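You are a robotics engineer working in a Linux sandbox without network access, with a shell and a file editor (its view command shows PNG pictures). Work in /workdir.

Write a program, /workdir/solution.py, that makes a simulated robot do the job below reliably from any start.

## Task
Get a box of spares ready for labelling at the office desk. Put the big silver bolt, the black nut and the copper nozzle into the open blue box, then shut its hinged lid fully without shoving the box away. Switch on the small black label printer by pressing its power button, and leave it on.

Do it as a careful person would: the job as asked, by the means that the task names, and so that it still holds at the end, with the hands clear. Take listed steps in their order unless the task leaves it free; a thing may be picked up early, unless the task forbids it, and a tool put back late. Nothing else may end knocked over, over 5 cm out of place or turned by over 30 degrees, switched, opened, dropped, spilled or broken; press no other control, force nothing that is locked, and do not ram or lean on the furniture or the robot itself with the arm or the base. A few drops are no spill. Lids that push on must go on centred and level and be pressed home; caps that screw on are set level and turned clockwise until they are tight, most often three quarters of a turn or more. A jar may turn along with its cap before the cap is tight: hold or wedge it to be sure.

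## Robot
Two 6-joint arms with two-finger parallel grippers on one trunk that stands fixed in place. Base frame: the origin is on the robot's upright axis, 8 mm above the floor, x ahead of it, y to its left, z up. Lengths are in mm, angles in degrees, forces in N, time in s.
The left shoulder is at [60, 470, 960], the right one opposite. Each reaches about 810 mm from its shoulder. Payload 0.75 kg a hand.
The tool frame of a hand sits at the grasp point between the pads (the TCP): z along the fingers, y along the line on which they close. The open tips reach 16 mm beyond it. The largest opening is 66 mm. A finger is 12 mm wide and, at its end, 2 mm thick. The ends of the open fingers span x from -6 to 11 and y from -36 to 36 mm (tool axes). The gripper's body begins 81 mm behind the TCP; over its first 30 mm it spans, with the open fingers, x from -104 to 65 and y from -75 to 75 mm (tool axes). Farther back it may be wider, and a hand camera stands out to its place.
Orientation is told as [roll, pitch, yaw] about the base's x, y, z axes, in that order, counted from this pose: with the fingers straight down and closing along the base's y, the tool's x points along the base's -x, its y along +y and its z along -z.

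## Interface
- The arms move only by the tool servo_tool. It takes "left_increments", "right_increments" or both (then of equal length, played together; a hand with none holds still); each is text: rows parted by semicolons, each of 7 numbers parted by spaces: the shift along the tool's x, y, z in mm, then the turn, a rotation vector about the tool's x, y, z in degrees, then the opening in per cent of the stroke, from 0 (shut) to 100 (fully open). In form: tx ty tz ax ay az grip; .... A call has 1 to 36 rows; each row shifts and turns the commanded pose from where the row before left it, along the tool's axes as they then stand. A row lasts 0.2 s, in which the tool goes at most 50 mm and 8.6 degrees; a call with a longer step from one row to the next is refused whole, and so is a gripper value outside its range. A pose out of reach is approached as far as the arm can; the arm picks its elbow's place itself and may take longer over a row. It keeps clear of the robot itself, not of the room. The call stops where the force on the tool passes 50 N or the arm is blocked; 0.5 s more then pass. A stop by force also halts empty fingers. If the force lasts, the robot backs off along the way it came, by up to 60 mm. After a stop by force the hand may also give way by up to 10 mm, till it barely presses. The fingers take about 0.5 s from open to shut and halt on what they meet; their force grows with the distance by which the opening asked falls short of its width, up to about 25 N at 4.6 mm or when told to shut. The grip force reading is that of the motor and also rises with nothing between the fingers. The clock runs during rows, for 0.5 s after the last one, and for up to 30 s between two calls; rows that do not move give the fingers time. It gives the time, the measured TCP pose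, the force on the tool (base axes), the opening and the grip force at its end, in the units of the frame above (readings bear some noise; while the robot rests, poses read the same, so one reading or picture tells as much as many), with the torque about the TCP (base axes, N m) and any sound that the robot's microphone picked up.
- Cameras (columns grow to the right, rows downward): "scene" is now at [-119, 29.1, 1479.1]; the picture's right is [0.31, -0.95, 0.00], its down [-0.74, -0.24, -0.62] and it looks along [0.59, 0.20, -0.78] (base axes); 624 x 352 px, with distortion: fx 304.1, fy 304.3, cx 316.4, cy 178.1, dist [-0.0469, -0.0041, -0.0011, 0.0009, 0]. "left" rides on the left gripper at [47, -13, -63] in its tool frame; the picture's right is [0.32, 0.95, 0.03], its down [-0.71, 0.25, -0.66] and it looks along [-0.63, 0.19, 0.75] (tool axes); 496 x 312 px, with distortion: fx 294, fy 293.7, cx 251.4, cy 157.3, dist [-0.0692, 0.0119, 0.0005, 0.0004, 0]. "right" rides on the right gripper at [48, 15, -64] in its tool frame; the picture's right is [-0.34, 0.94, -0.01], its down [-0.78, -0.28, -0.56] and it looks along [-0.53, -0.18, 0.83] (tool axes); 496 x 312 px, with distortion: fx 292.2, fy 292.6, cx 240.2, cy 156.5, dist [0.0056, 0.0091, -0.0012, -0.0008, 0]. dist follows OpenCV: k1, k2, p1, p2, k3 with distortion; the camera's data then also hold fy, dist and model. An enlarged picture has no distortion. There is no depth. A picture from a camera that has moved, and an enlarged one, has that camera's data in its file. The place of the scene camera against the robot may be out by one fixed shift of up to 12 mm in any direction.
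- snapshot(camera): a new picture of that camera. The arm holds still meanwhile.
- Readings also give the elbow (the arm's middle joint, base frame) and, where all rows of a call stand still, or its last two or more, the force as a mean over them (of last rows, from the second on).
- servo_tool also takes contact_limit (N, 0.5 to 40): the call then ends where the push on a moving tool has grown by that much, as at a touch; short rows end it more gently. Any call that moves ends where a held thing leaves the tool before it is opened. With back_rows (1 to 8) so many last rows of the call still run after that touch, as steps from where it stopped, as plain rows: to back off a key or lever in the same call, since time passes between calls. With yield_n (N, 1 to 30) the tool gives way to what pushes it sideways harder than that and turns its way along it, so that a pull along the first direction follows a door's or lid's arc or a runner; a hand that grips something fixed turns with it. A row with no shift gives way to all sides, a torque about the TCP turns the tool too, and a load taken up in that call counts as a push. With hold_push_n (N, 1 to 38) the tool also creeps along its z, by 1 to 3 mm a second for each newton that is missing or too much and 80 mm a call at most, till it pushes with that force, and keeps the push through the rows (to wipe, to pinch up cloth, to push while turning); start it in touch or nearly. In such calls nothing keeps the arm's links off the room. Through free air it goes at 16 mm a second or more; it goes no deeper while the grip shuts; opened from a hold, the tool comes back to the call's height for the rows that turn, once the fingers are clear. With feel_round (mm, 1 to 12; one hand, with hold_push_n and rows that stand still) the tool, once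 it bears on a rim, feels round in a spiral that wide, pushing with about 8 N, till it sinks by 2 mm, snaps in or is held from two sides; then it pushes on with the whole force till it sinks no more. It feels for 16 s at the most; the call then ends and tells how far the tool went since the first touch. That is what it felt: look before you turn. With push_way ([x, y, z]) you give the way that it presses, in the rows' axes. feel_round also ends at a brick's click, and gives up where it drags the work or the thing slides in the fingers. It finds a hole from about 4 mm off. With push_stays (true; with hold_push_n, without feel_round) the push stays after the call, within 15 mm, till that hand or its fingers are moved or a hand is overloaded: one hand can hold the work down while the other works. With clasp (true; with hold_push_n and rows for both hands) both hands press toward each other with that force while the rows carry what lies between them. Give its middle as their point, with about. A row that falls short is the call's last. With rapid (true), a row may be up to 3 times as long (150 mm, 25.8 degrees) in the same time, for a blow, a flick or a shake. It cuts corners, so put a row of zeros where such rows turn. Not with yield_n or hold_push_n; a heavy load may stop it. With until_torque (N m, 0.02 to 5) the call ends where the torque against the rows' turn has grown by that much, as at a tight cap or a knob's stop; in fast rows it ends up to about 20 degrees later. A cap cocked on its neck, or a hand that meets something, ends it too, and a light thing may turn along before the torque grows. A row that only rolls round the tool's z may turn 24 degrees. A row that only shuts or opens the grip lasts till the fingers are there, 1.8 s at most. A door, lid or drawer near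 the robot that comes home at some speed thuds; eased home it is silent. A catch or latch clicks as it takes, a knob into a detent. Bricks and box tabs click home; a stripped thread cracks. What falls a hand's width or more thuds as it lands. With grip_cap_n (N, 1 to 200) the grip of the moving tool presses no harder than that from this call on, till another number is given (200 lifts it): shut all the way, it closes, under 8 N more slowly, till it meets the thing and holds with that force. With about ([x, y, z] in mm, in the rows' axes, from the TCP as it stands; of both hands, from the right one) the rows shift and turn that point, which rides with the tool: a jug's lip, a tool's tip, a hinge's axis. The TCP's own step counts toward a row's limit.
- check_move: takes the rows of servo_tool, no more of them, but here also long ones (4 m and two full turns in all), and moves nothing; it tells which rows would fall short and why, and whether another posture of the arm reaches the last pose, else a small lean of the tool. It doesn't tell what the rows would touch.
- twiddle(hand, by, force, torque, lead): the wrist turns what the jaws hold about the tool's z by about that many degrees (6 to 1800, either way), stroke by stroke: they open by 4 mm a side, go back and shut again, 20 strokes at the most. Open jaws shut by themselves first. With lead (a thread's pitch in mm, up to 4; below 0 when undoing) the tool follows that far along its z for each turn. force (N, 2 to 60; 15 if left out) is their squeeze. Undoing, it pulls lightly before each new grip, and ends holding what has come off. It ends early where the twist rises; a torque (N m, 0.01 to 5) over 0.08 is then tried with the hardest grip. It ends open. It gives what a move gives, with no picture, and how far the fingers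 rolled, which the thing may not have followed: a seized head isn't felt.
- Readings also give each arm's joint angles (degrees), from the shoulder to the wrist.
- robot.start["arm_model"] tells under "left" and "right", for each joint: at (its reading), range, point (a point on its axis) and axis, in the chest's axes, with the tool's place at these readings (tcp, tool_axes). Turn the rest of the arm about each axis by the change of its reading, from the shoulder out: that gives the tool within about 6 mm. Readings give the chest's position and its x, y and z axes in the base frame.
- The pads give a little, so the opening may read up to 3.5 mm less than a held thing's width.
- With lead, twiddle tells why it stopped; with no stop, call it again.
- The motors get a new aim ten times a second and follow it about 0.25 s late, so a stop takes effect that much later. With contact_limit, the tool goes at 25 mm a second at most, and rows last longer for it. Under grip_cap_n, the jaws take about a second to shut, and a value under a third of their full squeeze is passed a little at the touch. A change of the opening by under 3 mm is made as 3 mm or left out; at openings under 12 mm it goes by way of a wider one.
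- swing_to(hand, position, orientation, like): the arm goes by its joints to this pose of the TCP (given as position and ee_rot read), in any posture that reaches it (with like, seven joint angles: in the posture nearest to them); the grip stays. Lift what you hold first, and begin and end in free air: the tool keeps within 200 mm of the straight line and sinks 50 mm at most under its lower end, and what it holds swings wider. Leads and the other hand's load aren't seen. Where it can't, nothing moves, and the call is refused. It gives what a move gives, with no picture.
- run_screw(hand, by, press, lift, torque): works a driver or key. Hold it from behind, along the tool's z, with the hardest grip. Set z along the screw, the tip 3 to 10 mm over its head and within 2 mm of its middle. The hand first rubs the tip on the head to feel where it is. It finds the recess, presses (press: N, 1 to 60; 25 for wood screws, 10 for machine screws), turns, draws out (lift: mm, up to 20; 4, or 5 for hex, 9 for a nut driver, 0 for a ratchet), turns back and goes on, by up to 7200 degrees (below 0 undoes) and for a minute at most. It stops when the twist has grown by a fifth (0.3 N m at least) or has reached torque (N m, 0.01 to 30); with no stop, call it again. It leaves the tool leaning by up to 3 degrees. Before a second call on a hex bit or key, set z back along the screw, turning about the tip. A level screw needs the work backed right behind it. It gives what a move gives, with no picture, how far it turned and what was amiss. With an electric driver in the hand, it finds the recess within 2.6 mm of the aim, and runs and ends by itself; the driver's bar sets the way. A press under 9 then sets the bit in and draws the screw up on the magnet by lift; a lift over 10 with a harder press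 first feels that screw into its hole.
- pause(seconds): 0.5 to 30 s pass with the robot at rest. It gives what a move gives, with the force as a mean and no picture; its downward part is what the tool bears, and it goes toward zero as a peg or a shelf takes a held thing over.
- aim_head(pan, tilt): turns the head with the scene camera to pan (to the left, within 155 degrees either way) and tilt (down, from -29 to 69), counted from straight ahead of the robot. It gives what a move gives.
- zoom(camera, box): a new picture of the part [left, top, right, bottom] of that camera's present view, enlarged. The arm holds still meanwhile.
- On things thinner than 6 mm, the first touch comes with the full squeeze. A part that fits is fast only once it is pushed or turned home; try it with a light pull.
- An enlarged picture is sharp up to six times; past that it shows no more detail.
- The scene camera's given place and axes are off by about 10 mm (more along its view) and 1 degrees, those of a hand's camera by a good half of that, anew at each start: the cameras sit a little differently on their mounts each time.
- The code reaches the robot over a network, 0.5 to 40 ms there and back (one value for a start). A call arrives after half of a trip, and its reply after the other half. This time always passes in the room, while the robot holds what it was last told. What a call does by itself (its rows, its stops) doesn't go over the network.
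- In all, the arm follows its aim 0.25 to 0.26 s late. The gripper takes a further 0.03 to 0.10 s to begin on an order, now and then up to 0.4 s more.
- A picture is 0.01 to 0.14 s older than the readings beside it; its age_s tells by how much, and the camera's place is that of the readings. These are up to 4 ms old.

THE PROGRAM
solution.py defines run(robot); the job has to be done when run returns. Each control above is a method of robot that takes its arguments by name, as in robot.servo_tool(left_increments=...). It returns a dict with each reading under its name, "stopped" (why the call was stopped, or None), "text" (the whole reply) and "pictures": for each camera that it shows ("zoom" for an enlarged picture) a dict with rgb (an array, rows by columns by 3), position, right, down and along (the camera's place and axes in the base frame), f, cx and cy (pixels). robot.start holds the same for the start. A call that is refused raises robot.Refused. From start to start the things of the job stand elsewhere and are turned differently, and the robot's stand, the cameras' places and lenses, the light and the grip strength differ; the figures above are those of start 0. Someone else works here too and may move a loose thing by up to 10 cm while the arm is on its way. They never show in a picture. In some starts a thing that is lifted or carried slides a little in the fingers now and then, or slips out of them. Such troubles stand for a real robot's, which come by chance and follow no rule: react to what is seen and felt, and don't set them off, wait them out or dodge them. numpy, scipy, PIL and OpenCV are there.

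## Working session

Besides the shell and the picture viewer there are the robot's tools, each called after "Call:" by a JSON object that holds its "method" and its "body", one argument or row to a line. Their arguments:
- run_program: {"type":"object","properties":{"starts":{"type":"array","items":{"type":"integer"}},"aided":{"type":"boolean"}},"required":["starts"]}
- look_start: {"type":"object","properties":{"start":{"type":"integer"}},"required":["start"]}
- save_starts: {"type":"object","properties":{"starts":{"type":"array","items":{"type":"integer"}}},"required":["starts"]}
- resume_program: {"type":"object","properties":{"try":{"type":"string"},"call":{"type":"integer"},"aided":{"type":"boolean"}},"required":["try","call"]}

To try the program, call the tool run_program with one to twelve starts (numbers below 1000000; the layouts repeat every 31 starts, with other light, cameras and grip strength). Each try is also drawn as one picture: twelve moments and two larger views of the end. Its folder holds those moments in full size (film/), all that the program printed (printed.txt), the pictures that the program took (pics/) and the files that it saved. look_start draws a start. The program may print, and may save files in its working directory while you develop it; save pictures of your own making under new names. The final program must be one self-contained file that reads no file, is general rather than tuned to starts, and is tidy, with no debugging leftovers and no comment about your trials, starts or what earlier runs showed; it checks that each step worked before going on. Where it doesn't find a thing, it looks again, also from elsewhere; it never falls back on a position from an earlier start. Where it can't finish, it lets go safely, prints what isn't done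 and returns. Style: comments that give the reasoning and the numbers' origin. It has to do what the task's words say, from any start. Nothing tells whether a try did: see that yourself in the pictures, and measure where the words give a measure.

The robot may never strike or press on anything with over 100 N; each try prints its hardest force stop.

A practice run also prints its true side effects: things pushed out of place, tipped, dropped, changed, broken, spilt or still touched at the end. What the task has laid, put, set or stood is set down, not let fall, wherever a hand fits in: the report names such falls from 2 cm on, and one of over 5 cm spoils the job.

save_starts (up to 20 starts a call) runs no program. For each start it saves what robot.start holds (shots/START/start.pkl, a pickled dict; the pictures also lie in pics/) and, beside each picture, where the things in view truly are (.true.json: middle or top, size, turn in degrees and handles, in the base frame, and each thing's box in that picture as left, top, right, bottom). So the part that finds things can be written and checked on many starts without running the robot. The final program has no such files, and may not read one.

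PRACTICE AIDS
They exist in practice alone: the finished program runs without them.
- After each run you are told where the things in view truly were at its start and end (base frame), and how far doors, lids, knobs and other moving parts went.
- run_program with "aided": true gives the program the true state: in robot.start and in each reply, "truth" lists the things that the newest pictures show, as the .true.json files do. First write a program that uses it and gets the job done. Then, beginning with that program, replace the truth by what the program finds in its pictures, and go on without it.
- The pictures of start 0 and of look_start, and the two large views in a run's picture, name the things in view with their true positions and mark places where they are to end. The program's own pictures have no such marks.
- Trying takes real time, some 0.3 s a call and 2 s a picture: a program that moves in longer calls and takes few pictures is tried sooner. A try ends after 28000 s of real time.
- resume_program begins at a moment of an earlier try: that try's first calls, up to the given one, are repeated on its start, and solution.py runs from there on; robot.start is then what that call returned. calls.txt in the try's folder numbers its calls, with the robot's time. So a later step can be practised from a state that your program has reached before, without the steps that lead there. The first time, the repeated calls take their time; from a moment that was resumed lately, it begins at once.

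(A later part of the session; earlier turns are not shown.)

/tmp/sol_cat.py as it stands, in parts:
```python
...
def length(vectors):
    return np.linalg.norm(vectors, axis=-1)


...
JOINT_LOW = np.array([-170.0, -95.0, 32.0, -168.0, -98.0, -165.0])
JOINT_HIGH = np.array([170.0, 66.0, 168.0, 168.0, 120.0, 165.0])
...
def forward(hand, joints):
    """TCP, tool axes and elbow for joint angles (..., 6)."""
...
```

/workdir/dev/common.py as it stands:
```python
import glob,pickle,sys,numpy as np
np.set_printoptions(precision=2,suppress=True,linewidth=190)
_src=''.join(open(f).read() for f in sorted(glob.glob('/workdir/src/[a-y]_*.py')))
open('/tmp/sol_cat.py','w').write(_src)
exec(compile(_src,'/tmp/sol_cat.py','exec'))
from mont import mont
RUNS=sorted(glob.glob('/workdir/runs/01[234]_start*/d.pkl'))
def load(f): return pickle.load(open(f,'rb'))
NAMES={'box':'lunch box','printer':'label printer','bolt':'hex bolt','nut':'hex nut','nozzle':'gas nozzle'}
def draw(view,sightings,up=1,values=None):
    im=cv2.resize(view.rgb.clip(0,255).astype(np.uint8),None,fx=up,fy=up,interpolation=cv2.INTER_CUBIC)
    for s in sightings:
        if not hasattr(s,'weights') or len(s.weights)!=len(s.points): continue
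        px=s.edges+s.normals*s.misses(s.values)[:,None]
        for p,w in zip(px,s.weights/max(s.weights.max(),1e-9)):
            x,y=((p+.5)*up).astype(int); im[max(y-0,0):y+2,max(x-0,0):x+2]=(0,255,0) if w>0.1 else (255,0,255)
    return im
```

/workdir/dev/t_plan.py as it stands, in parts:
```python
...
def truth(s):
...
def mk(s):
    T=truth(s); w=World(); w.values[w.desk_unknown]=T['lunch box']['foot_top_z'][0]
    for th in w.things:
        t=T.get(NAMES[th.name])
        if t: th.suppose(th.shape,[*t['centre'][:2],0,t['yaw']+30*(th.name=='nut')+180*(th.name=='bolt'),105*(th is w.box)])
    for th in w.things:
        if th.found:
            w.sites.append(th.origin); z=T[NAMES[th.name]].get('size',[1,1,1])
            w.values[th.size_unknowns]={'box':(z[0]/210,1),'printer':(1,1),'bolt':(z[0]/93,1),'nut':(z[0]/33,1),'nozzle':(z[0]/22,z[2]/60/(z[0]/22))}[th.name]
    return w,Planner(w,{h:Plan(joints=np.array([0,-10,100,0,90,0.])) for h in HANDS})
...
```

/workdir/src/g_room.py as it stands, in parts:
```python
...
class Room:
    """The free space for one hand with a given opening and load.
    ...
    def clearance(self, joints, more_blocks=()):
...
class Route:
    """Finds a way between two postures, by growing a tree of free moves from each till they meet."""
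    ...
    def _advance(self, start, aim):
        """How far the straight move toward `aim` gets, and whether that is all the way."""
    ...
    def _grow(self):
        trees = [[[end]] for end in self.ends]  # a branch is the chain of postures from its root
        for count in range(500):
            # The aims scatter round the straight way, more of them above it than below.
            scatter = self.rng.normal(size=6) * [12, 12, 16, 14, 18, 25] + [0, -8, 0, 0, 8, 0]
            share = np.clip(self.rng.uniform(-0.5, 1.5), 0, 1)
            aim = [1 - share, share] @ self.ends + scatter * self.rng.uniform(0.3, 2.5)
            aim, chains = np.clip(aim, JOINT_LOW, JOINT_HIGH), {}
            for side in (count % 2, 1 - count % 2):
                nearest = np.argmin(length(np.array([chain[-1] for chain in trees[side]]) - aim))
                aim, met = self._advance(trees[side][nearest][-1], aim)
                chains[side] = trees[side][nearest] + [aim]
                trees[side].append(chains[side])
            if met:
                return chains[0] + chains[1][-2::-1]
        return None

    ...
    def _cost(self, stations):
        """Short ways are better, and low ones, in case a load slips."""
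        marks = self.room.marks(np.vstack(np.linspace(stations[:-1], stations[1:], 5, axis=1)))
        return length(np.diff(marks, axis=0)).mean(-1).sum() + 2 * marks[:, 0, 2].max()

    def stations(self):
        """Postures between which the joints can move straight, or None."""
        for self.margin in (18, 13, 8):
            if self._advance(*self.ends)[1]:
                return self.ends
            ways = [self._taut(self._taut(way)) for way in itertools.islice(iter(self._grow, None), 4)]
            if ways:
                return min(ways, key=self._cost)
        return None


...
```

```bash
cd /workdir/dev && cat > /tmp/q.py <<'EOF'
import sys; sys.path.insert(0,'/workdir/dev')
from t_route import *
for pr in load('/tmp/routes.pkl'):
    tag,hand,blocks,desk,sites,opening,ld,floor,a,b=pr
    if tag in ('24 lid','27 lid','30 lid','11 lid','3 lid','3 btn','21 btn'):
        room=Room(hand,blocks,desk,sites,opening,ld,floor)
        t,ax,_=forward(hand,b)
        print(tag,hand,b.round(),t.round(),ax[:,2],room.clearance(np.linspace(a,b,11)).round())
        if tag in('30 lid','27 lid'): print(Route(room,a,b,np.random.default_rng(0)).stations().round())
EOF
python /tmp/q.py
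```

```text
3 lid left [ 55.  50.  59.  95. -55. -89.] [569.  24. 955.] [ 0.97  0.04 -0.25] [ 117.   41.  -41. -115. -178. -152.  -74.   28.  136.   52.   21.]
3 btn right [  4.  61.  67. -67. -50.  78.] [ 713. -279.  841.] [ 0.63  0.76 -0.15] [ 117.   48.  -28.  -98. -161. -213. -254. -199. -103.    6.    8.]
11 lid left [ -2.  40.  76. -87. -50.  93.] [692. 334. 977.] [ 0.62 -0.75 -0.24] [ 117.   51.  -22.  -89. -147. -193. -226. -236. -142.  -20.   26.]
21 btn right [ 15.  52.  92. -45. -53.  55.] [ 621. -202.  828.] [ 0.63  0.76 -0.15] [ 117.   58.   -7.  -66. -118. -161. -194. -151.  -58.   39.    8.]
24 lid left [ 12.  49.  60. -94. -52.  89.] [675. 179. 962.] [ 0.39 -0.89 -0.25] [ 117.   43.  -37. -111. -174. -223. -258. -282. -177.  -37.   27.]
27 lid left [  13.   53.   44. -122.  -34.  -27.] [751. 215. 969.] [ 0.66 -0.63 -0.4 ] [ 117.   41.  -41. -114. -178. -230. -272. -242. -134.    2.   10.]
[[ -90.  -12.   95.    0.   95.    0.]
 [ -28.  -23.   91.  -58.   48.    1.]
 [  -0.  -26.   91.  -87.   24.   -3.]
 [  13.   53.   44. -122.  -34.  -27.]]
30 lid right [  37.   64.   35. -106.  -24.   89.] [628.  53. 945.] [ 0.47  0.84 -0.25] [ 117.   42.  -41. -119. -188. -246. -292. -285. -158.    9.    8.]
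[[ -90.  -12.   95.    0.   95.    0.]
 [ -41.  -20.   76.  -41.   55.   12.]
 [  15.  -15.   62.  -88.   21.   49.]
 [  37.   64.   35. -106.  -24.   89.]]
```

```bash
cd /workdir && python - <<'EOF'
s=open('src/g_room.py').read()
s=s.replace('''            # The aims scatter round the straight way, more of them above it than below.
''','''            # The aims scatter round the postures between the ends, more of them above than below.
''').replace('''            share = np.clip(self.rng.uniform(-0.5, 1.5), 0, 1)
            aim = [1 - share, share] @ self.ends + scatter * self.rng.uniform(0.3, 2.5)
''','''            shares = np.clip(self.rng.normal(self.rng.uniform(), 0.5, 6), 0, 1)
            aim = ([1 - shares, shares] * self.ends).sum(0) + scatter * self.rng.uniform(0.2, 2.2)
''').replace('''    def stations(self):''','''    def _eased(self, stations):
        """Nudge the inner stations at random, and keep what helps."""
        cost = self._cost(stations)
        for _ in range(150 * (len(stations) - 2)):
            k, trial = self.rng.integers(1, len(stations) - 1), stations.copy()
            trial[k] = np.clip(self.rng.normal(trial[k], 4), JOINT_LOW, JOINT_HIGH)
            if self._cost(trial) < cost and all(self._advance(trial[near], trial[k])[1] for near in (k - 1, k + 1)):
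                stations, cost = trial, self._cost(trial)
        return stations

    def stations(self):''').replace("return min(ways, key=self._cost)","return min(map(self._eased, ways), key=self._cost)")
open('src/g_room.py','w').write(s)
EOF
cd dev && time python t_route.py | cut -c1-110
```

```text
1 bolt carry [[1.4, 1.1, 1.2], [247.4, 266.6, 258.3], [451.6, 523.1, 473.9], [-0.3, -0.0, -0.4]]
1 nozzle go [[1.8, 2.2, 2.0], [360.5, 360.5, 360.5], [921.2, 947.4, 945.4], [0.1, 0.1, 1.9]]
1 nozzle carry [[1.6, 1.3, 1.3], [189.6, 266.6, 263.5], [473.8, 452.8, 440.4], [0.0, 0.0, 0.0]]
3 lid [[1.8, 2.0, 1.6], [347.5, 347.5, 347.5], [1014.6, 1018.2, 1007.4], [2.6, 2.1, 2.1]]
5 bolt go [[2.0, 1.8, 1.8], [346.5, 346.5, 346.5], [1017.7, 1224.1, 1035.4], [1.1, 0.4, 1.2]]
5 nut go [[1.6, 2.1, 2.1], [346.5, 346.5, 346.5], [1024.6, 926.9, 918.7], [0.0, -0.1, -0.2]]
6 btn [[1.9, 2.1, 1.8], [350.5, 350.5, 350.5], [914.7, 919.4, 903.0], [0.0, 0.0, 0.0]]
9 bolt carry [[1.4, 1.1, 1.5], [166.2, 221.7, 237.0], [575.8, 455.2, 520.6], [0.0, 0.0, 0.0]]
9 nut carry [[1.4, 1.4, 1.4], [223.4, 208.0, 263.4], [407.6, 589.0, 520.8], [0.0, 0.0, 0.0]]
9 nozzle go [[1.9, 2.3, 2.1], [359.5, 359.5, 359.5], [1165.5, 994.1, 1020.3], [-0.3, 0.7, -1.1]]
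9 nozzle carry [[1.6, 1.5, 1.2], [203.6, 171.0, 186.7], [388.4, 432.8, 398.0], [0.0, 0.0, 0.0]]
11 lid [[1.9, 2.2, 2.0], [348.5, 348.5, 348.5], [812.7, 828.3, 843.3], [7.9, 7.9, 7.9]]
12 bolt carry [[0.8, 0.7, 0.8], [217.1, 224.5, 212.6], [473.3, 491.3, 484.1], [0.6, 0.4, 2.0]]
12 nozzle carry [[0.8, 0.9, 0.8], [286.3, 204.0, 161.8], [502.5, 528.5, 537.4], [0.0, 0.0, 0.0]]
15 nut carry [[1.2, 1.3, 1.4], [223.0, 242.0, 170.8], [416.6, 441.8, 455.1], [1.0, 0.7, 0.2]]
16 bolt carry [[1.1, 0.7, 0.9], [224.4, 223.5, 217.5], [438.8, 419.4, 423.3], [0.8, 1.2, 1.3]]
16 nozzle carry [[1.0, 1.0, 0.9], [241.0, 234.1, 248.9], [418.0, 430.0, 460.5], [0.0, 0.0, 0.0]]
18 nut carry [[1.8, 1.6, 1.3], [150.0, 211.2, 178.0], [517.0, 440.7, 432.8], [-0.4, -0.4, 0.0]]
24 lid [[2.0, 2.1, 1.9], [354.5, 354.5, 354.5], [910.7, 914.8, 909.5], [8.5, 8.4, 8.5]]
26 bolt carry [[0.7, 0.8, 0.7], [300.0, 228.4, 241.4], [522.8, 526.9, 485.7], [0.9, -0.1, 0.8]]
26 nozzle carry [[0.7, 0.7, 0.7], [284.0, 251.8, 243.6], [482.6, 533.8, 455.4], [-0.9, -0.3, -1.3]]
27 lid [[2.2, 1.9, 1.8], [362.5, 362.5, 362.5], [961.4, 943.8, 948.2], [0.0, 0.0, 0.0]]
30 lid [[2.3, 1.9, 1.9], [361.5, 361.5, 361.5], [1078.0, 1089.5, 1079.9], [-0.7, 0.0, -2.1]]
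244 fails 0 mean [  0.68 262.32 592.45   2.92] carry [  0.46 114.88 272.72   0.38]
real	4m14.585s
user	8m21.233s
sys	0m0.435s
```

```bash
cd /workdir/dev && cat > /tmp/q.py <<'EOF'
import sys; sys.path.insert(0,'/workdir/dev')
from t_plan import *
import collections
C=collections.defaultdict(list)
for s in range(31):
    T=truth(s); d=T['lunch box']['foot_top_z'][0]
    for n,t in T.items():
        if 'foot_top_z' in t:
            near=min(length(np.subtract(t['centre'],T[m]['centre'])[:2]) for m in NAMES.values() if m in T and m!=n)
            C[n].append((round(t['foot_top_z'][1]-d),round(near),t.get('size')))
for n,v in C.items(): print(n,len(v),'top',max(x[0] for x in v),'nearest',sorted(x[1] for x in v)[:4],v[0][2])
EOF
python /tmp/q.py; grep -v "    at" ../runs/015_start23/log.txt | head -120 | cut -c1-170
```

```text
hex bolt 31 top 34 nearest [55, 68, 73, 76] [91.0, 32.0, 31.0]
lunch box 31 top 46 nearest [124, 133, 135, 144] [219.0, 144.0, 45.0]
hex nut 31 top 17 nearest [76, 79, 90, 96] [32.0, 28.0, 15.0]
gas nozzle 31 top 65 nearest [55, 68, 73, 76] [22.0, 22.0, 56.0]
label printer 17 top 130 nearest [144, 146, 164, 180] [130.0, 170.0, 130.0]
stack of paper 16 top 24 nearest [281, 298, 313, 314] [215.0, 302.0, 24.0]
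clipboard 5 top 19 nearest [274, 277, 287, 322] [239.0, 335.0, 19.0]
  3     0 park left  
  5     6 park right  
  8    10     ? box S v1.00 m0.89 d0.40 c0.85 z3.0 [ 435.6 -769.7  219.9] | S v1.00 m0.89 d0.40 c0.85 z0.4 [ 438.3 -774.3  220. ] |
  9    10     ? box S v0.91 m0.92 d0.40 c0.86 z0.3 [ 435.4 -769.7  220.1] | S v0.91 m0.92 d0.40 c0.86 z0.2 [ 434.4 -767.4  220.1] |
  9    10     + box  S v0.91 m0.92 d0.40 c0.86 z0.3 [ 435 -770  748  220  104] s0.995 new err [ 11.4 -13.7 -11. ]
 10    10     ? printer S v0.38 m0.61 d0.40 c-0.11 z0.8 [ 583.8 -907.7  315.4] | S v0.38 m0.61 d0.40 c-0.11 z0.8 [ 583.8 -907.7  135.4] |
 11    10     ? printer S v0.52 m0.77 d0.40 c-0.12 z2.5 [ 347.1 -656.6  310.2] | S v0.38 m0.78 d0.40 c-0.10 z1.0 [ 525.3 -880.2  505. ] |
 11    10 search printer  
 11    10 park left  
 12    19 park right  
 14    20     ? printer S v1.00 m0.44 d0.68 c-0.47 z0.5 [ 800.  -601.   319.3] | S v1.00 m0.47 d0.40 c-0.47 z0.2 [ 772.7 -597.4  679.8] |
 15    20     ? printer S v0.96 m0.58 d0.40 c-0.44 z0.5 [ 636.2 -612.7   49.8] | S v0.96 m0.47 d0.39 c-0.45 z1.4 [ 654.5 -622.6  230.3] |
 16    20     ? printer S v1.00 m0.55 d0.40 c-0.53 z0.7 [ 735.7 -592.3  319.7] | S v1.00 m0.51 d0.40 c-0.53 z0.3 [ 753.6 -607.5  679.8] |
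 17    20     ? printer S v1.00 m0.50 d0.40 c-0.51 z0.4 [ 756.2 -594.   319.6] | S v1.00 m0.48 d0.40 c-0.51 z0.5 [ 751.8 -590.3  679.7] |
 18    20     ? printer S v0.38 m0.76 d0.40 c-0.08 z0.2 [ 542.2 -918.2  503.7] | S v0.38 m0.78 d0.40 c-0.08 z0.5 [ 559.2 -925.8  323.5] |
 19    20     ? printer S v0.53 m0.84 d0.40 c-0.12 z2.4 [ 337.7 -643.9  309.7] | S v0.36 m0.86 d0.40 c-0.03 z0.3 [ 349.3 -650.   310.1] |
 20    20     ? printer S v0.78 m0.94 d0.96 c0.74 z1.1 [  52.3 -980.2  153.3] | S v0.78 m0.94 d0.40 c0.74 z0.9 [  51.4 -982.8  333.7] |
 21    20     ? printer S v0.75 m0.97 d0.99 c0.73 z1.3 [  52.  -977.3  153.3] | S v0.75 m0.95 d0.40 c0.73 z1.2 [  50.7 -977.5  333.7] |
 21    20     + printer  S v0.75 m0.97 d0.99 c0.73 z1.3 [  52 -977  769  153    0] s1.001 new err [-1.   2.8 10.2]
 22    20     ? bolt S v1.00 m0.75 d0.40 c0.35 z1.7 [ 619.5 -605.3  224.4] | S v1.00 m0.73 d0.40 c0.36 z1.4 [ 619.5 -606.4  224.3] |
 23    20     ? bolt S v1.00 m0.69 d0.58 c0.36 z1.0 [ 615.5 -610.7  223.9] | S v1.00 m0.69 d0.40 c0.36 z1.1 [ 618.7 -613.6   55.1] |
 24    20     ? bolt S v1.00 m0.72 d0.40 c0.35 z1.4 [ 619.6 -616.2  585.2] | S v1.00 m0.70 d0.40 c0.34 z1.8 [ 618.8 -617.5  415. ] |
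 24    20 search bolt  
 24    20 park left  
 25    36 park right  
 28    38     ? bolt S v0.77 m0.82 d0.40 c0.32 z1.1 [ 663.9 -553.7   55.1] | S v0.63 m0.90 d0.40 c0.24 z1.2 [ 424.9 -964.3   59.3] |
 29    38     ? bolt S v1.00 m0.75 d0.69 c0.35 z2.1 [ 619.1 -618.5  224.6] | S v1.00 m0.67 d0.40 c0.25 z1.8 [ 690.5 -534.7   54.7] |
 30    38     ? bolt S v0.63 m0.95 d0.40 c0.17 z0.3 [ 426.4 -969.3   59.2] | S v0.55 m0.85 d0.40 c0.27 z1.2 [ 418.9 -972.8  227.7] |
 31    38     ? bolt S v0.86 m0.78 d0.63 c0.42 z1.4 [ 617.3 -606.9  224.1] | S v0.92 m0.72 d0.40 c0.35 z1.0 [ 618.8 -614.6   55.5] |
 32    38     ? bolt S v1.00 m0.70 d0.56 c0.39 z1.3 [ 617.9 -607.2  224.4] | S v1.00 m0.70 d0.40 c0.35 z1.3 [ 617.4 -609.9   54.4] |
 33    38     ? bolt S v1.00 m0.60 d0.58 c0.31 z0.5 [ 516.1 -480.3  316.3] | S v1.00 m0.54 d0.54 c0.26 z1.4 [ 518.5 -480.7  311.6] |
 34    38     ? bolt S v1.00 m0.50 d0.64 c0.12 z0.7 [ 494.1 -453.6  129.2] | S v1.00 m0.51 d0.40 c0.26 z1.2 [ 518.4 -483.3  316.8] |
 35    38     ? bolt S v1.00 m0.49 d0.31 c0.20 z0.3 [ 545.  -335.4  141.2] | S v1.00 m0.37 d0.30 c0.32 z1.1 [ 586.4 -273.   136.3] |
 36    38     ? bolt S v0.55 m0.95 d0.40 c0.18 z1.3 [ 410.8 -988.9  227.5] | S v0.62 m0.90 d0.40 c0.23 z1.3 [ 425.2 -963.5   59.1] |
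 37    38     ? bolt S v0.65 m0.94 d0.40 c0.18 z0.2 [ 425.7 -970.4   59.2] | S v0.58 m0.92 d0.40 c0.20 z1.2 [ 425.4 -964.5  419.3] |
 38    38     ? bolt S v0.64 m0.94 d0.40 c0.15 z0.2 [ 426.1 -969.6   59.3] | S v0.62 m0.87 d0.40 c0.23 z0.4 [ 421.1 -977.7   58.2] |
 39    38     ? bolt S v1.00 m0.44 d0.10 c0.23 z0.2 [ -45.6 -770.7  412.4] | S v1.00 m0.33 d0.21 c0.31 z0.7 [ -46.2 -768.3   58.5] |
 40    38     ? bolt S v0.82 m0.78 d0.72 c0.47 z0.7 [ 730.4 -644.4  320.3] | S v0.62 m0.91 d0.40 c0.23 z1.2 [ 425.2 -964.2   59.2] |
 41    38     ? bolt S v1.00 m0.74 d0.40 c0.35 z1.3 [ 619.3 -615.6  224.8] | S v1.00 m0.72 d0.40 c0.35 z1.0 [ 619.  -615.3   55.6] |
 42    38     ? bolt S v0.63 m0.94 d0.40 c0.17 z0.3 [ 426.3 -969.4   59.2] | S v0.58 m0.94 d0.40 c0.20 z1.2 [ 425.5 -964.2  419.4] |
 43    38     ? bolt S v0.58 m0.92 d0.40 c0.19 z1.4 [ 425.6 -964.    59.4] | S v0.60 m0.83 d0.40 c0.21 z0.3 [ 419.  -980.6  227.3] |
 44    38     ? bolt S v0.63 m0.96 d0.40 c0.18 z0.3 [ 426.3 -969.5   59.2] | S v0.60 m0.77 d0.72 c0.31 z0.5 [ 414.9 -983.2  414.7] |
 45    38     ? bolt S v0.79 m0.71 d0.40 c0.26 z1.7 [ 776.6 -934.5  223.8] | S v1.00 m0.59 d0.40 c0.32 z1.0 [ 789.3 -918.7   55.8] |
 46    38     ? bolt S v0.61 m0.96 d0.40 c0.20 z0.4 [ 412.7 -987.9  227.4] | S v0.61 m0.92 d0.40 c0.24 z1.3 [ 424.7 -964.2   59.1] |
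 47    38     ? bolt S v0.66 m0.91 d0.40 c0.20 z0.8 [ 424.9 -972.6  419.2] | S v0.66 m0.90 d0.40 c0.20 z0.8 [ 424.9 -972.7   59.1] |
 48    38     ? bolt S v0.63 m0.95 d0.40 c0.15 z0.2 [ 425.8 -969.1   59.2] | S v0.56 m0.96 d0.40 c0.17 z0.1 [ 412.6 -987.1  227.6] |
 50    64     ? box R v0.93 m0.93 d0.40 c0.74 z0.9 [ 423.3 -757.5  218.4] | R v0.86 m0.51 d0.40 c0.75 z1.5 [ 476.  -790.8  125.6] |
 50    64     + box  R v0.93 m0.93 d0.40 c0.74 z0.9 [ 425 -756  761  220  105] s0.963 tied err [1.  0.4 1.8]
 53    68     + box  R v0.86 m0.95 d0.40 c0.83 z0.6 [ 421 -752  760  220  105] s0.962 tied err [-2.9  4.   1.1]
 56    72     + box  R v0.91 m0.92 d0.40 c0.86 z0.4 [ 422 -753  759  220  105] s0.963 tied err [-2.4  2.8  0.1]
 61    78     ? bolt R v1.00 m0.38 d0.40 c0.19 z0.5 [ 615.8 -914.7  316.5] | R v1.00 m0.38 d0.40 c0.13 z0.3 [ 620.5 -990.5  223.4] |
 62    78     ? bolt R v0.55 m0.79 d0.68 c0.39 z2.4 [ 701.9 -742.5  146. ] | R v0.58 m0.77 d0.40 c0.33 z2.4 [ 702.8 -748.5  315.3] |
 66    84     ? bolt R v0.70 m0.81 d0.40 c0.14 z3.8 [  420.2 -1070.1   325.5] | R v0.52 m0.84 d0.40 c0.07 z3.6 [  408.  -1006.3   417.5] |
 67    84     ? bolt R v0.39 m0.82 d0.40 c0.07 z4.7 [  407.1 -1003.2    57.4] | R v0.39 m0.82 d0.40 c0.07 z4.7 [  407.1 -1003.2    57.4] |
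 68    84     ? bolt R v0.56 m0.78 d0.52 c0.09 z4.6 [  422.4 -1072.    326.1] | R v0.37 m0.82 d0.40 c0.07 z4.7 [  407.8 -1002.4    57.4] |
 73    94     ? bolt R v0.76 m0.60 d0.40 c0.15 z1.9 [ 438.8 -973.9   55.3] | R v0.90 m0.50 d0.40 c0.23 z0.7 [ 440.9 -965.7  415. ] |
 74    94     ? bolt R v0.50 m0.64 d0.82 c0.07 z0.5 [  407.1 -1013.8   234. ] | R v0.85 m0.44 d0.93 c0.25 z1.4 [ 440.3 -966.7  232.2] |
 76   100     ? bolt R v1.00 m0.87 d0.85 c0.38 z0.9 [ 201.2 -602.8   85.1] | R v1.00 m0.82 d0.86 c0.36 z1.4 [ 201.1 -598.5  444.9] |
 77   100     ? bolt R v1.00 m0.92 d0.95 c0.35 z1.0 [ 201.1 -602.9   85.3] | R v1.00 m0.92 d0.95 c0.35 z1.0 [ 201.1 -602.9  445.3] |
 77   100     + bolt  R v1.00 m0.92 d0.95 c0.35 z1.0 [ 201 -603  760   85    0] s1.053 new err [-1.9  3.1  0.6]
 78   100     ? nut S v1.00 m0.97 d0.94 c0.81 z1.2 [ 412.2 -525.4   23.8] | S v1.00 m0.97 d0.93 c0.81 z1.2 [ 412.2 -525.4  204.9] |
 79   100     ? nut S v1.00 m0.97 d0.94 c0.89 z1.4 [ 411.3 -525.4   24.5] | S v1.00 m0.96 d0.93 c0.89 z1.4 [ 411.3 -525.4  204.7] |
 79   100     + nut up S v1.00 m0.97 d0.94 c0.89 z1.4 [ 411 -525  760   24    0] s1.082 new err [-3.7  2.6  1. ]
 80   100     ? nozzle S v0.00 m0.00 d0.40 c-0.00 z0.0 [ 421.2 -682.4  224. ] | S v0.00 m0.00 d0.40 c-0.00 z0.0 [ 353.5 -738.2   36. ] |
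 80   100 search nozzle  
 80   100 park left  
 81   107 park right  
 83   112     ? nozzle S v0.55 m0.92 d0.40 c-0.35 z0.4 [ 420.  -987.6  413.2] | S v0.60 m0.84 d0.40 c-0.37 z0.2 [ 435.2 -967.6  233.1] |
 84   112     ? nozzle S v0.72 m0.77 d0.40 c-0.36 z0.3 [ 435.3 -967.1  233.6] | S v0.65 m0.74 d0.40 c-0.33 z0.2 [ 437.9 -963.4  233.8] |
 85   112     ? nozzle S v0.67 m0.72 d0.40 c-0.31 z0.3 [ 439.5 -962.   233.3] | S v0.71 m0.69 d0.40 c-0.33 z0.3 [ 437.9 -964.   233.5] |
 86   112     ? nozzle S v1.00 m0.67 d0.40 c-0.50 z3.4 [ 683.7 -557.6  228.8] | S v1.00 m0.60 d0.40 c-0.50 z3.4 [ 655.5 -590.6  410. ] |
 87   112     ? nozzle S v1.00 m0.64 d0.40 c-0.50 z3.3 [ 635.8 -612.7  229.3] | S v1.00 m0.62 d0.40 c-0.50 z3.2 [ 607.5 -645.6   49.6] |
 88   112     ? nozzle S v1.00 m0.67 d0.40 c-0.50 z3.2 [ 632.8 -615.9  228.4] | S v1.00 m0.66 d0.40 c-0.50 z3.2 [ 609.  -643.4   49.8] |
 89   112     ? nozzle S v0.28 m0.39 d0.40 c-0.09 z0.1 [ 414.  -213.2  180. ] | S v0.28 m0.36 d0.40 c-0.09 z0.1 [ 411.  -212.3  358. ] |
 90   112     ? nozzle S v0.76 m0.77 d0.40 c-0.38 z3.3 [ 634.5 -614.5  229.4] | S v0.84 m0.63 d0.68 c-0.46 z2.3 [ 423.5 -983.1  414. ] |
 91   112     ? nozzle S v1.00 m0.66 d0.40 c-0.50 z3.2 [ 612.8 -638.7  409.3] | S v1.00 m0.65 d0.40 c-0.50 z3.3 [ 624.3 -625.8   49. ] |
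 92   112     ? nozzle S v0.63 m0.72 d0.40 c-0.30 z0.4 [ 440.2 -960.4  233.5] | S v0.68 m0.70 d0.40 c-0.33 z0.8 [ 437.7 -963.6  233.7] |
 93   112     ? nozzle S v0.00 m0.00 d0.40 c-0.00 z0.0 [ 349.3 -741.7   36. ] | S v0.00 m0.00 d0.40 c-0.00 z0.0 [ 349.3 -741.7  224. ] |
 94   112     ? nozzle S v0.64 m0.77 d0.40 c-0.29 z0.2 [ 441.  -959.7  233.7] | S v0.73 m0.71 d0.40 c-0.36 z0.3 [ 436.  -966.5  233.6] |
 95   112     ? nozzle S v0.64 m0.74 d0.40 c-0.34 z0.7 [ 436.8 -965.9  233.7] | S v0.65 m0.72 d0.40 c-0.32 z0.4 [ 439.2 -962.9  233.7] |
 96   112     ? nozzle S v0.63 m0.72 d0.40 c-0.30 z0.4 [ 439.5 -961.4  233.5] | S v0.63 m0.72 d0.40 c-0.30 z0.4 [ 439.4 -961.4  233.5] |
 97   112     ? nozzle S v0.78 m0.71 d0.40 c-0.43 z3.2 [ 605.9 -647.5   49.4] | S v1.00 m0.68 d0.40 c-0.50 z3.3 [ 627.4 -622.5  229.9] |
 98   112     ? nozzle S v1.00 m0.68 d0.40 c-0.50 z3.3 [ 658.5 -586.2  228.4] | S v1.00 m0.67 d0.40 c-0.50 z3.3 [ 637.4 -610.4  229. ] |
 99   112     ? nozzle S v1.00 m0.66 d0.40 c-0.50 z3.2 [ 636.6 -611.6  228.8] | S v1.00 m0.66 d0.40 c-0.50 z3.4 [ 657.4 -587.   409.3] |
100   112     ? nozzle S v0.76 m0.72 d0.40 c-0.36 z0.3 [ 435.2 -967.2  233.4] | S v0.63 m0.75 d0.40 c-0.35 z0.5 [ 436.  -965.9  234. ] |
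101   112     ? nozzle S v0.65 m0.72 d0.40 c-0.30 z0.5 [ 440.1 -961.3  233.4] | S v0.75 m0.70 d0.40 c-0.37 z0.5 [ 435.  -968.2  233. ] |
102   112     ? nozzle S v0.64 m0.73 d0.40 c-0.28 z0.6 [ 441.7 -959.2  233.2] | S v0.85 m0.62 d0.74 c-0.46 z2.7 [ 422.5 -984.3  412.9] |
106   142     ? nozzle R v1.00 m0.53 d0.40 c-0.50 z1.8 [  406.1 -1056.9   326.2] | R v1.00 m0.53 d0.40 c-0.50 z1.8 [  406.2 -1057.    326.4] |
107   142     ? nozzle R v1.00 m0.56 d0.40 c-0.50 z1.5 [  405.7 -1056.6   325.3] | R v1.00 m0.56 d0.40 c-0.50 z1.5 [  405.7 -1056.6   325.2] |
112   151     ? nozzle R v0.59 m0.89 d0.40 c0.51 z0.8 [ 179.5 -729.7  151.9] | R v0.58 m0.86 d0.40 c0.54 z0.8 [ 179.5 -730.   339.6] |
113   151     ? nozzle R v0.60 m0.85 d0.40 c0.55 z0.7 [ 179.2 -730.3  184.2] | R v0.60 m0.81 d0.40 c0.54 z0.6 [ 179.3 -730.2  364.6] |
113   151     + nozzle up R v0.60 m0.85 d0.40 c0.55 z0.7 [ 179 -730  760  184    0] s0.985 new err [-2.8  0.7  0.7]
113   151 pack bolt
113   151     plan right c42+5 tilt 20/23 drop 2 [ 431. -765.    3.   31.    0.]
113   151 inspect right bolt 
116   158     + bolt  R v1.00 m0.95 d1.00 c0.41 z1.1 [ 202 -606  762   85    0] s1.044 tied err [-1.2  0.3  2.9]
116   158     plan right c41+5 tilt 20/23 drop 2 [ 431. -765.    3.   31.    0.]
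116   158 pick bolt
118   162 last_look right bolt
119   162     + bolt  R v0.35 m0.95 d0.40 c0.21 z1.8 [ 199 -606  760   85    0] s1.049 tied err [-3.5  0.   0.5]
122   166     reach True [ 196.8 -633.9  778.6] off [-0.2  0.3 -0.9] F [ 0.2 -3.3  5.9]
123   167     grip right 21.1
124   169 put bolt
129   174     astray right False 0.000
130   174     astray scene False 0.000
134   179     reach True [ 406.6 -778.2  786.8] off [ 1.2 -0.7  0.4] F [ 3.8 -4.8  6. ]
134   179    TRUTH hex bolt [434.0, -766.0, 784.0] -> [434.0, -768.0, 779.0] yaw -149.0 tilt 0 
136   183 check_tray right bolt
136   183 inspect right box 
141   187     + box  R v0.37 m0.99 d0.40 c0.29 z0.2 [ 421 -754  760  219  105] s0.961 tied err [-1.9  2.1  0.9]
141   187     - bolt R v1.00 m0.65 d0.79 c0.28 z2.5
141   187     ? bolt R v1.00 m0.65 d0.79 c0.28 z2.5 [ 432.2 -765.4   31.2] | R v1.00 m0.65 d0.79 c0.28 z2.5 [ 432.2 -765.4   31.2] |
141   187 pack nut
141   187     plan right c4+11 tilt 0/12 drop 3 [ 372. -755.    3. -150.    0.]
141   187 inspect right nut 
143   194     + nut up R v1.00 m0.98 d0.98 c0.80 z0.5 [ 412 -527  760   24    0] s1.077 tied err [-3.1  1.1  0.9]
143   194     plan right c3+11 tilt 0/12 drop 3 [ 372. -755.    3. -150.    0.]
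143   194 pick nut
147   199 last_look right nut
148   199     + nut up R v0.91 m0.99 d0.99 c0.70 z0.2 [ 412 -527  760   25    0] s1.078 tied err [-3.   0.8  0.8]
```

```bash
cd /workdir/dev && cat t_det3.py; ls ../runs/*/d.pkl | wc -l; du -sh ../runs; ls ../runs/015_start23/pics | head -5; cat ../runs/015_start23/pics/$(ls ../runs/015_start23/pics | sed -n 20p | sed 's/png/json/') | head -c 600; df -h /workdir | tail -1
```

```text
from common import *
R=load('/tmp/det.pkl')
fm=lambda r:'%s v%d %s %s k%d d%.0f a%.0f seen%.2f m%.2f c%.2f det%.2f z%.1f sc%.1f'%(r[0],r[1],r[2],r[3],*r[5:14])
for n in ('bolt','nozzle'):
    print(n,'false'); [print('  ',fm(r)) for r in R if r[4]==n and r[6]>12 and r[9]>.68 and r[8]>.55 and r[11]>.45]
    print(n,'missed'); k=0
    for key in sorted({r[:2] for r in R if r[4]==n and r[14]>.7}):
        c=[r for r in R if r[:2]==key and r[4]==n and r[6]<12 and r[7]<20]; k+=1
        s=[r for r in c if r[5]==0]; p=[r for r in c if r[5]==-1]
        if not s or max(r[9] for r in s)<.75: print('  ',key,fm(max(s,key=lambda r:r[9])) if s else None,'| pred',p and 'm%.2f c%.2f d%.0f'%(p[0][9],p[0][10],p[0][6]))
    print(k)
18
514M	../runs
000_left.json
000_left.png
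000_right.json
000_right.png
000_scene.json
{"position": [-118.3, -64.7, 1507.2], "right": [-0.5887, -0.8084, 0.0], "down": [-0.47, 0.3423, -0.8136], "along": [0.6577, -0.4789, -0.5814], "f": 1698.2, "cx": 30.5, "cy": 234.0, "age_s": 0.023}/dev/vda        252G  2.1G   80G   3% /
```

```bash
cd /workdir && cat dev/t_det2.py | head -40; cat dev/t_det.py | head -60; grep -n "class Route" src/*.py
```

```text
from common import *
R=load('/tmp/det.pkl'); ims=[]
for n in ('bolt','nozzle'):
    im=np.full((400,600,3),255,np.uint8); im[::40]=220; im[:,::40]=220; im[:,200]=0; im[200]=0
    cv2.putText(im,n,(5,20),0,.7,(0,0,0))
    for r in R:
        if r[4]!=n or r[8]<.3: continue
        near=r[6]<(30 if n in('box','printer') else 12)
        c=(0,170,0) if near and r[7]<20 and r[5]<1 else (255,160,0) if near else (255,0,0)
        cv2.circle(im,(int(200+r[10]*400),int(400-r[9]*400)),3 if r[8]>.6 else 1,c,-1 if r[13]>.9 else 1)
    ims.append(im)
mont(ims,2)
# search every thing/shape in every view with calibrated cameras; list true and false hypotheses
from gfit import *
from multiprocessing import Pool
def job(f):
    w,views=calibrated(f); out=[]
    for vi,v in enumerate(views):
        if not v.got: continue
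        eye,axes=w.camera(v); about=v.cast(v.size/2,eye,axes,w.desk)
        if length(about-eye)>1500: continue
        for th in w.parts[:1]:
            if not th.found: continue
            r=w.recheck(v,th); c=[(-1,r)]
            for k,sh in enumerate(th.shapes[:1]):
                c+=[(k,s) for s in w.search(v,th,sh,th.origin*[1,1,0]+w.desk*UP if r.seen>.3 else about,lambda sp:length(sp-w.box.origin)<600,105*(th is w.box))]
            for k,s in c:
                if s.seen==0: continue
                P=s.shape.period
                out.append((f[23:26],vi,v.camera[0],v.tag,th.name,k,length(s.values[:2]-th.place[:2]),abs(wrap((s.values[3]-th.place[3])*360/P))*P/360,s.seen,s.match,s.colour,s.detail,s.surprise,np.median(s.scale),r.seen))
    return out
with Pool(2) as p: R=sum(p.map(job,RUNS),[])
pickle.dump(R,open('/tmp/det.pkl','wb'))
src/g_room.py:108:class Route:
```

```bash
cd /workdir && grep -h -B1 -A2 -- "[-+] bolt" runs/015_start{4,28,16,23}/log.txt | grep -E "bolt (R|L)|bolt  " | cut -c1-120 | head -60; cat dev/show.py
```

```text
 14    12     + bolt  S v1.00 m0.96 d1.00 c0.43 z0.8 [ 291 -160  744  233    0] s1.025 new err [  1.6 -14.1  -3. ]
 21    34     + bolt  R v1.00 m0.88 d0.40 c0.52 z0.6 [ 285 -148  746  234    0] s1.028 tied err [-4.  -1.8 -0.9]
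 25    43     - bolt R v0.28 m0.99 d0.40 c0.10 z0.3
 28    49     + bolt  R v1.00 m0.85 d0.97 c0.31 z0.3 [ 282 -144  748  235    0] s1.031 tied err [-6.8  1.9  1.1]
 31    51     + bolt  R v0.54 m0.93 d0.40 c0.22 z0.4 [ 282 -144  748  234    0] s1.031 tied err [-6.8  2.   1.3]
 46    71     + bolt  R v1.00 m0.92 d1.00 c0.09 z0.9 [ 462 -371  752  178    0] s1.034 tied err [-6.3  1.6 -0.4]
 74   107     + bolt  R v1.00 m0.89 d0.40 c0.24 z0.4 [ 462 -372  751  177    0] s1.035 tied err [-6.   1.4 -1.1]
101   142     + bolt  R v1.00 m0.82 d0.40 c0.24 z1.6 [ 462 -371  751  177    0] s1.035 tied err [-6.5  1.8 -0.5]
 15    18     + bolt  S v1.00 m0.88 d0.98 c0.55 z0.8 [455 -14 753 367   0] s0.986 new err [ 13.8 -14.4   2.9]
 23    39     - bolt L v1.00 m0.75 d0.40 c0.15 z1.7
 28    46     + bolt  L v1.00 m0.78 d0.40 c0.57 z2.2 [445   8 750 369   0] s0.985 tied err [4.4 8.3 0.1]
 36    60     + bolt  L v1.00 m0.95 d0.40 c0.45 z1.1 [446   6 749 369   0] s0.986 tied err [ 5.1  5.9 -0.9]
 41    64     + bolt  L v1.00 m0.89 d0.97 c0.52 z0.2 [446   7 749 368   0] s0.985 tied err [ 5.4  7.1 -0.7]
 60    86     + bolt  L v1.00 m0.83 d0.40 c0.09 z1.0 [529 252 752  46   0] s0.981 tied err [ 4.   8.8 -1.7]
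 91   121     + bolt  L v1.00 m0.83 d0.89 c0.19 z1.0 [528 252 751  45   0] s0.977 tied err [ 3.4  9.5 -2.5]
119   177     + bolt  L v1.00 m0.70 d0.40 c0.00 z0.7 [527 253 753  44   0] s0.975 tied err [ 2.3 10.1 -1.4]
 17    20     + bolt  S v1.00 m0.94 d0.99 c0.74 z1.0 [359  -4 756 113   0] s0.951 new err [-10.1  -6.3   6.2]
 25    42     + bolt  L v0.47 m0.87 d0.40 c0.15 z0.3 [365   0 749 113   0] s0.953 tied err [-3.6 -1.8 -0.5]
 27    48     + bolt  L v0.56 m0.89 d0.40 c0.13 z0.6 [366   2 755 113   0] s0.955 tied err [-2.7 -0.3  4.8]
 33    59     + bolt  L v1.00 m0.92 d0.92 c0.68 z0.9 [368   3 755 113   0] s0.953 tied err [-1.1  1.1  4.8]
 37    62     + bolt  L v0.89 m0.90 d0.96 c0.62 z0.6 [368   3 755 113   0] s0.953 tied err [-1.3  1.2  4.8]
 55    97     + bolt  S v0.51 m0.91 d0.99 c0.24 z0.5 [374   2 755 116   0] s0.954 new err [-0.2  0.1  4.7]
 60   102     + bolt  L v1.00 m0.90 d0.66 c0.67 z0.8 [374   3 755 115   0] s0.954 tied err [-0.4  1.1  4.7]
 65   106     + bolt  L v0.89 m0.88 d0.96 c0.59 z0.6 [373   3 755 115   0] s0.954 tied err [-0.5  1.1  4.6]
 86   134     - bolt L v1.00 m0.89 d0.40 c0.39 z0.4
 86   134     ? bolt L v1.00 m0.89 d0.40 c0.39 z0.4 [510.4 182.  177.5] | L v1.00 m0.88 d0.40 c0.39 z0.3 [510.4 182.  17
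116   172     + bolt  L v1.00 m0.69 d0.40 c0.51 z2.1 [509 186 758 179   0] s0.957 tied err [-0.1  1.3  4.2]
152   248     + bolt  L v1.00 m0.86 d0.40 c0.40 z0.4 [510 183 758 177   0] s0.956 tied err [ 0.5 -1.9  4.4]
 77   100     ? bolt R v1.00 m0.92 d0.95 c0.35 z1.0 [ 201.1 -602.9   85.3] | R v1.00 m0.92 d0.95 c0.35 z1.0 [ 201.1 -602
 77   100     + bolt  R v1.00 m0.92 d0.95 c0.35 z1.0 [ 201 -603  760   85    0] s1.053 new err [-1.9  3.1  0.6]
116   158     + bolt  R v1.00 m0.95 d1.00 c0.41 z1.1 [ 202 -606  762   85    0] s1.044 tied err [-1.2  0.3  2.9]
119   162     + bolt  R v0.35 m0.95 d0.40 c0.21 z1.8 [ 199 -606  760   85    0] s1.049 tied err [-3.5  0.   0.5]
141   187     - bolt R v1.00 m0.65 d0.79 c0.28 z2.5
141   187     ? bolt R v1.00 m0.65 d0.79 c0.28 z2.5 [ 432.2 -765.4   31.2] | R v1.00 m0.65 d0.79 c0.28 z2.5 [ 432.2 -765
170   231     + bolt  R v1.00 m0.75 d0.40 c0.29 z0.2 [ 434 -767  763   34    0] s1.048 tied err [ 0.  -0.5  1.1]
193   281     + bolt  R v1.00 m0.88 d0.96 c0.35 z0.6 [ 432 -764  764   30    0] s1.047 tied err [-2.1  2.5  1.8]
import sys,pickle,numpy as np,cv2,glob
sys.path.insert(0,'/workdir/dev'); from mont import mont
ims=[]
for a in sys.argv[2:]:
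    run,nos=a.split(':'); d=glob.glob(f'/workdir/runs/*{run}')[-1] if '_' in run else sorted(glob.glob(f'/workdir/runs/*_start{run}'))[-1]
    M=pickle.load(open(d+'/marks.pkl','rb'))
    P=dict(zip([int(l.split()[0]) for l in open(d+'/calls.txt') if 'zoom' in l],sorted(glob.glob(d+'/pics/*_zoom.png'),key=lambda p:int(p.split('/')[-1].split('_')[0]))))
    if isinstance(M,list): M=dict(zip(sorted(P),M))
    for part in nos.split(','):
        r=[int(x) for x in part.split('..')]
        for n in range(r[0],r[-1]+1):
            if n not in P: continue
            im=cv2.imread(P[n])[...,::-1].copy()
            for px,w,ok in sorted(M[n],key=lambda m:m[2]):
                for p,ww in zip(px,w):
                    x,y=(p+.5).astype(int)
                    if x>=0 and y>=0: im[y:y+2,x:x+2]=((0,255,0) if ok else (255,255,0)) if ww>0.1 else (255,0,255)
            im=cv2.resize(im,(496,int(496*im.shape[0]/im.shape[1])),interpolation=cv2.INTER_AREA)
            cv2.putText(im,f'{run}:{n}',(3,16),0,.55,(255,255,0),2); ims.append(im)
c=int(sys.argv[1]); mont(ims,c,scale=min(1,1600/(496*c)))
```

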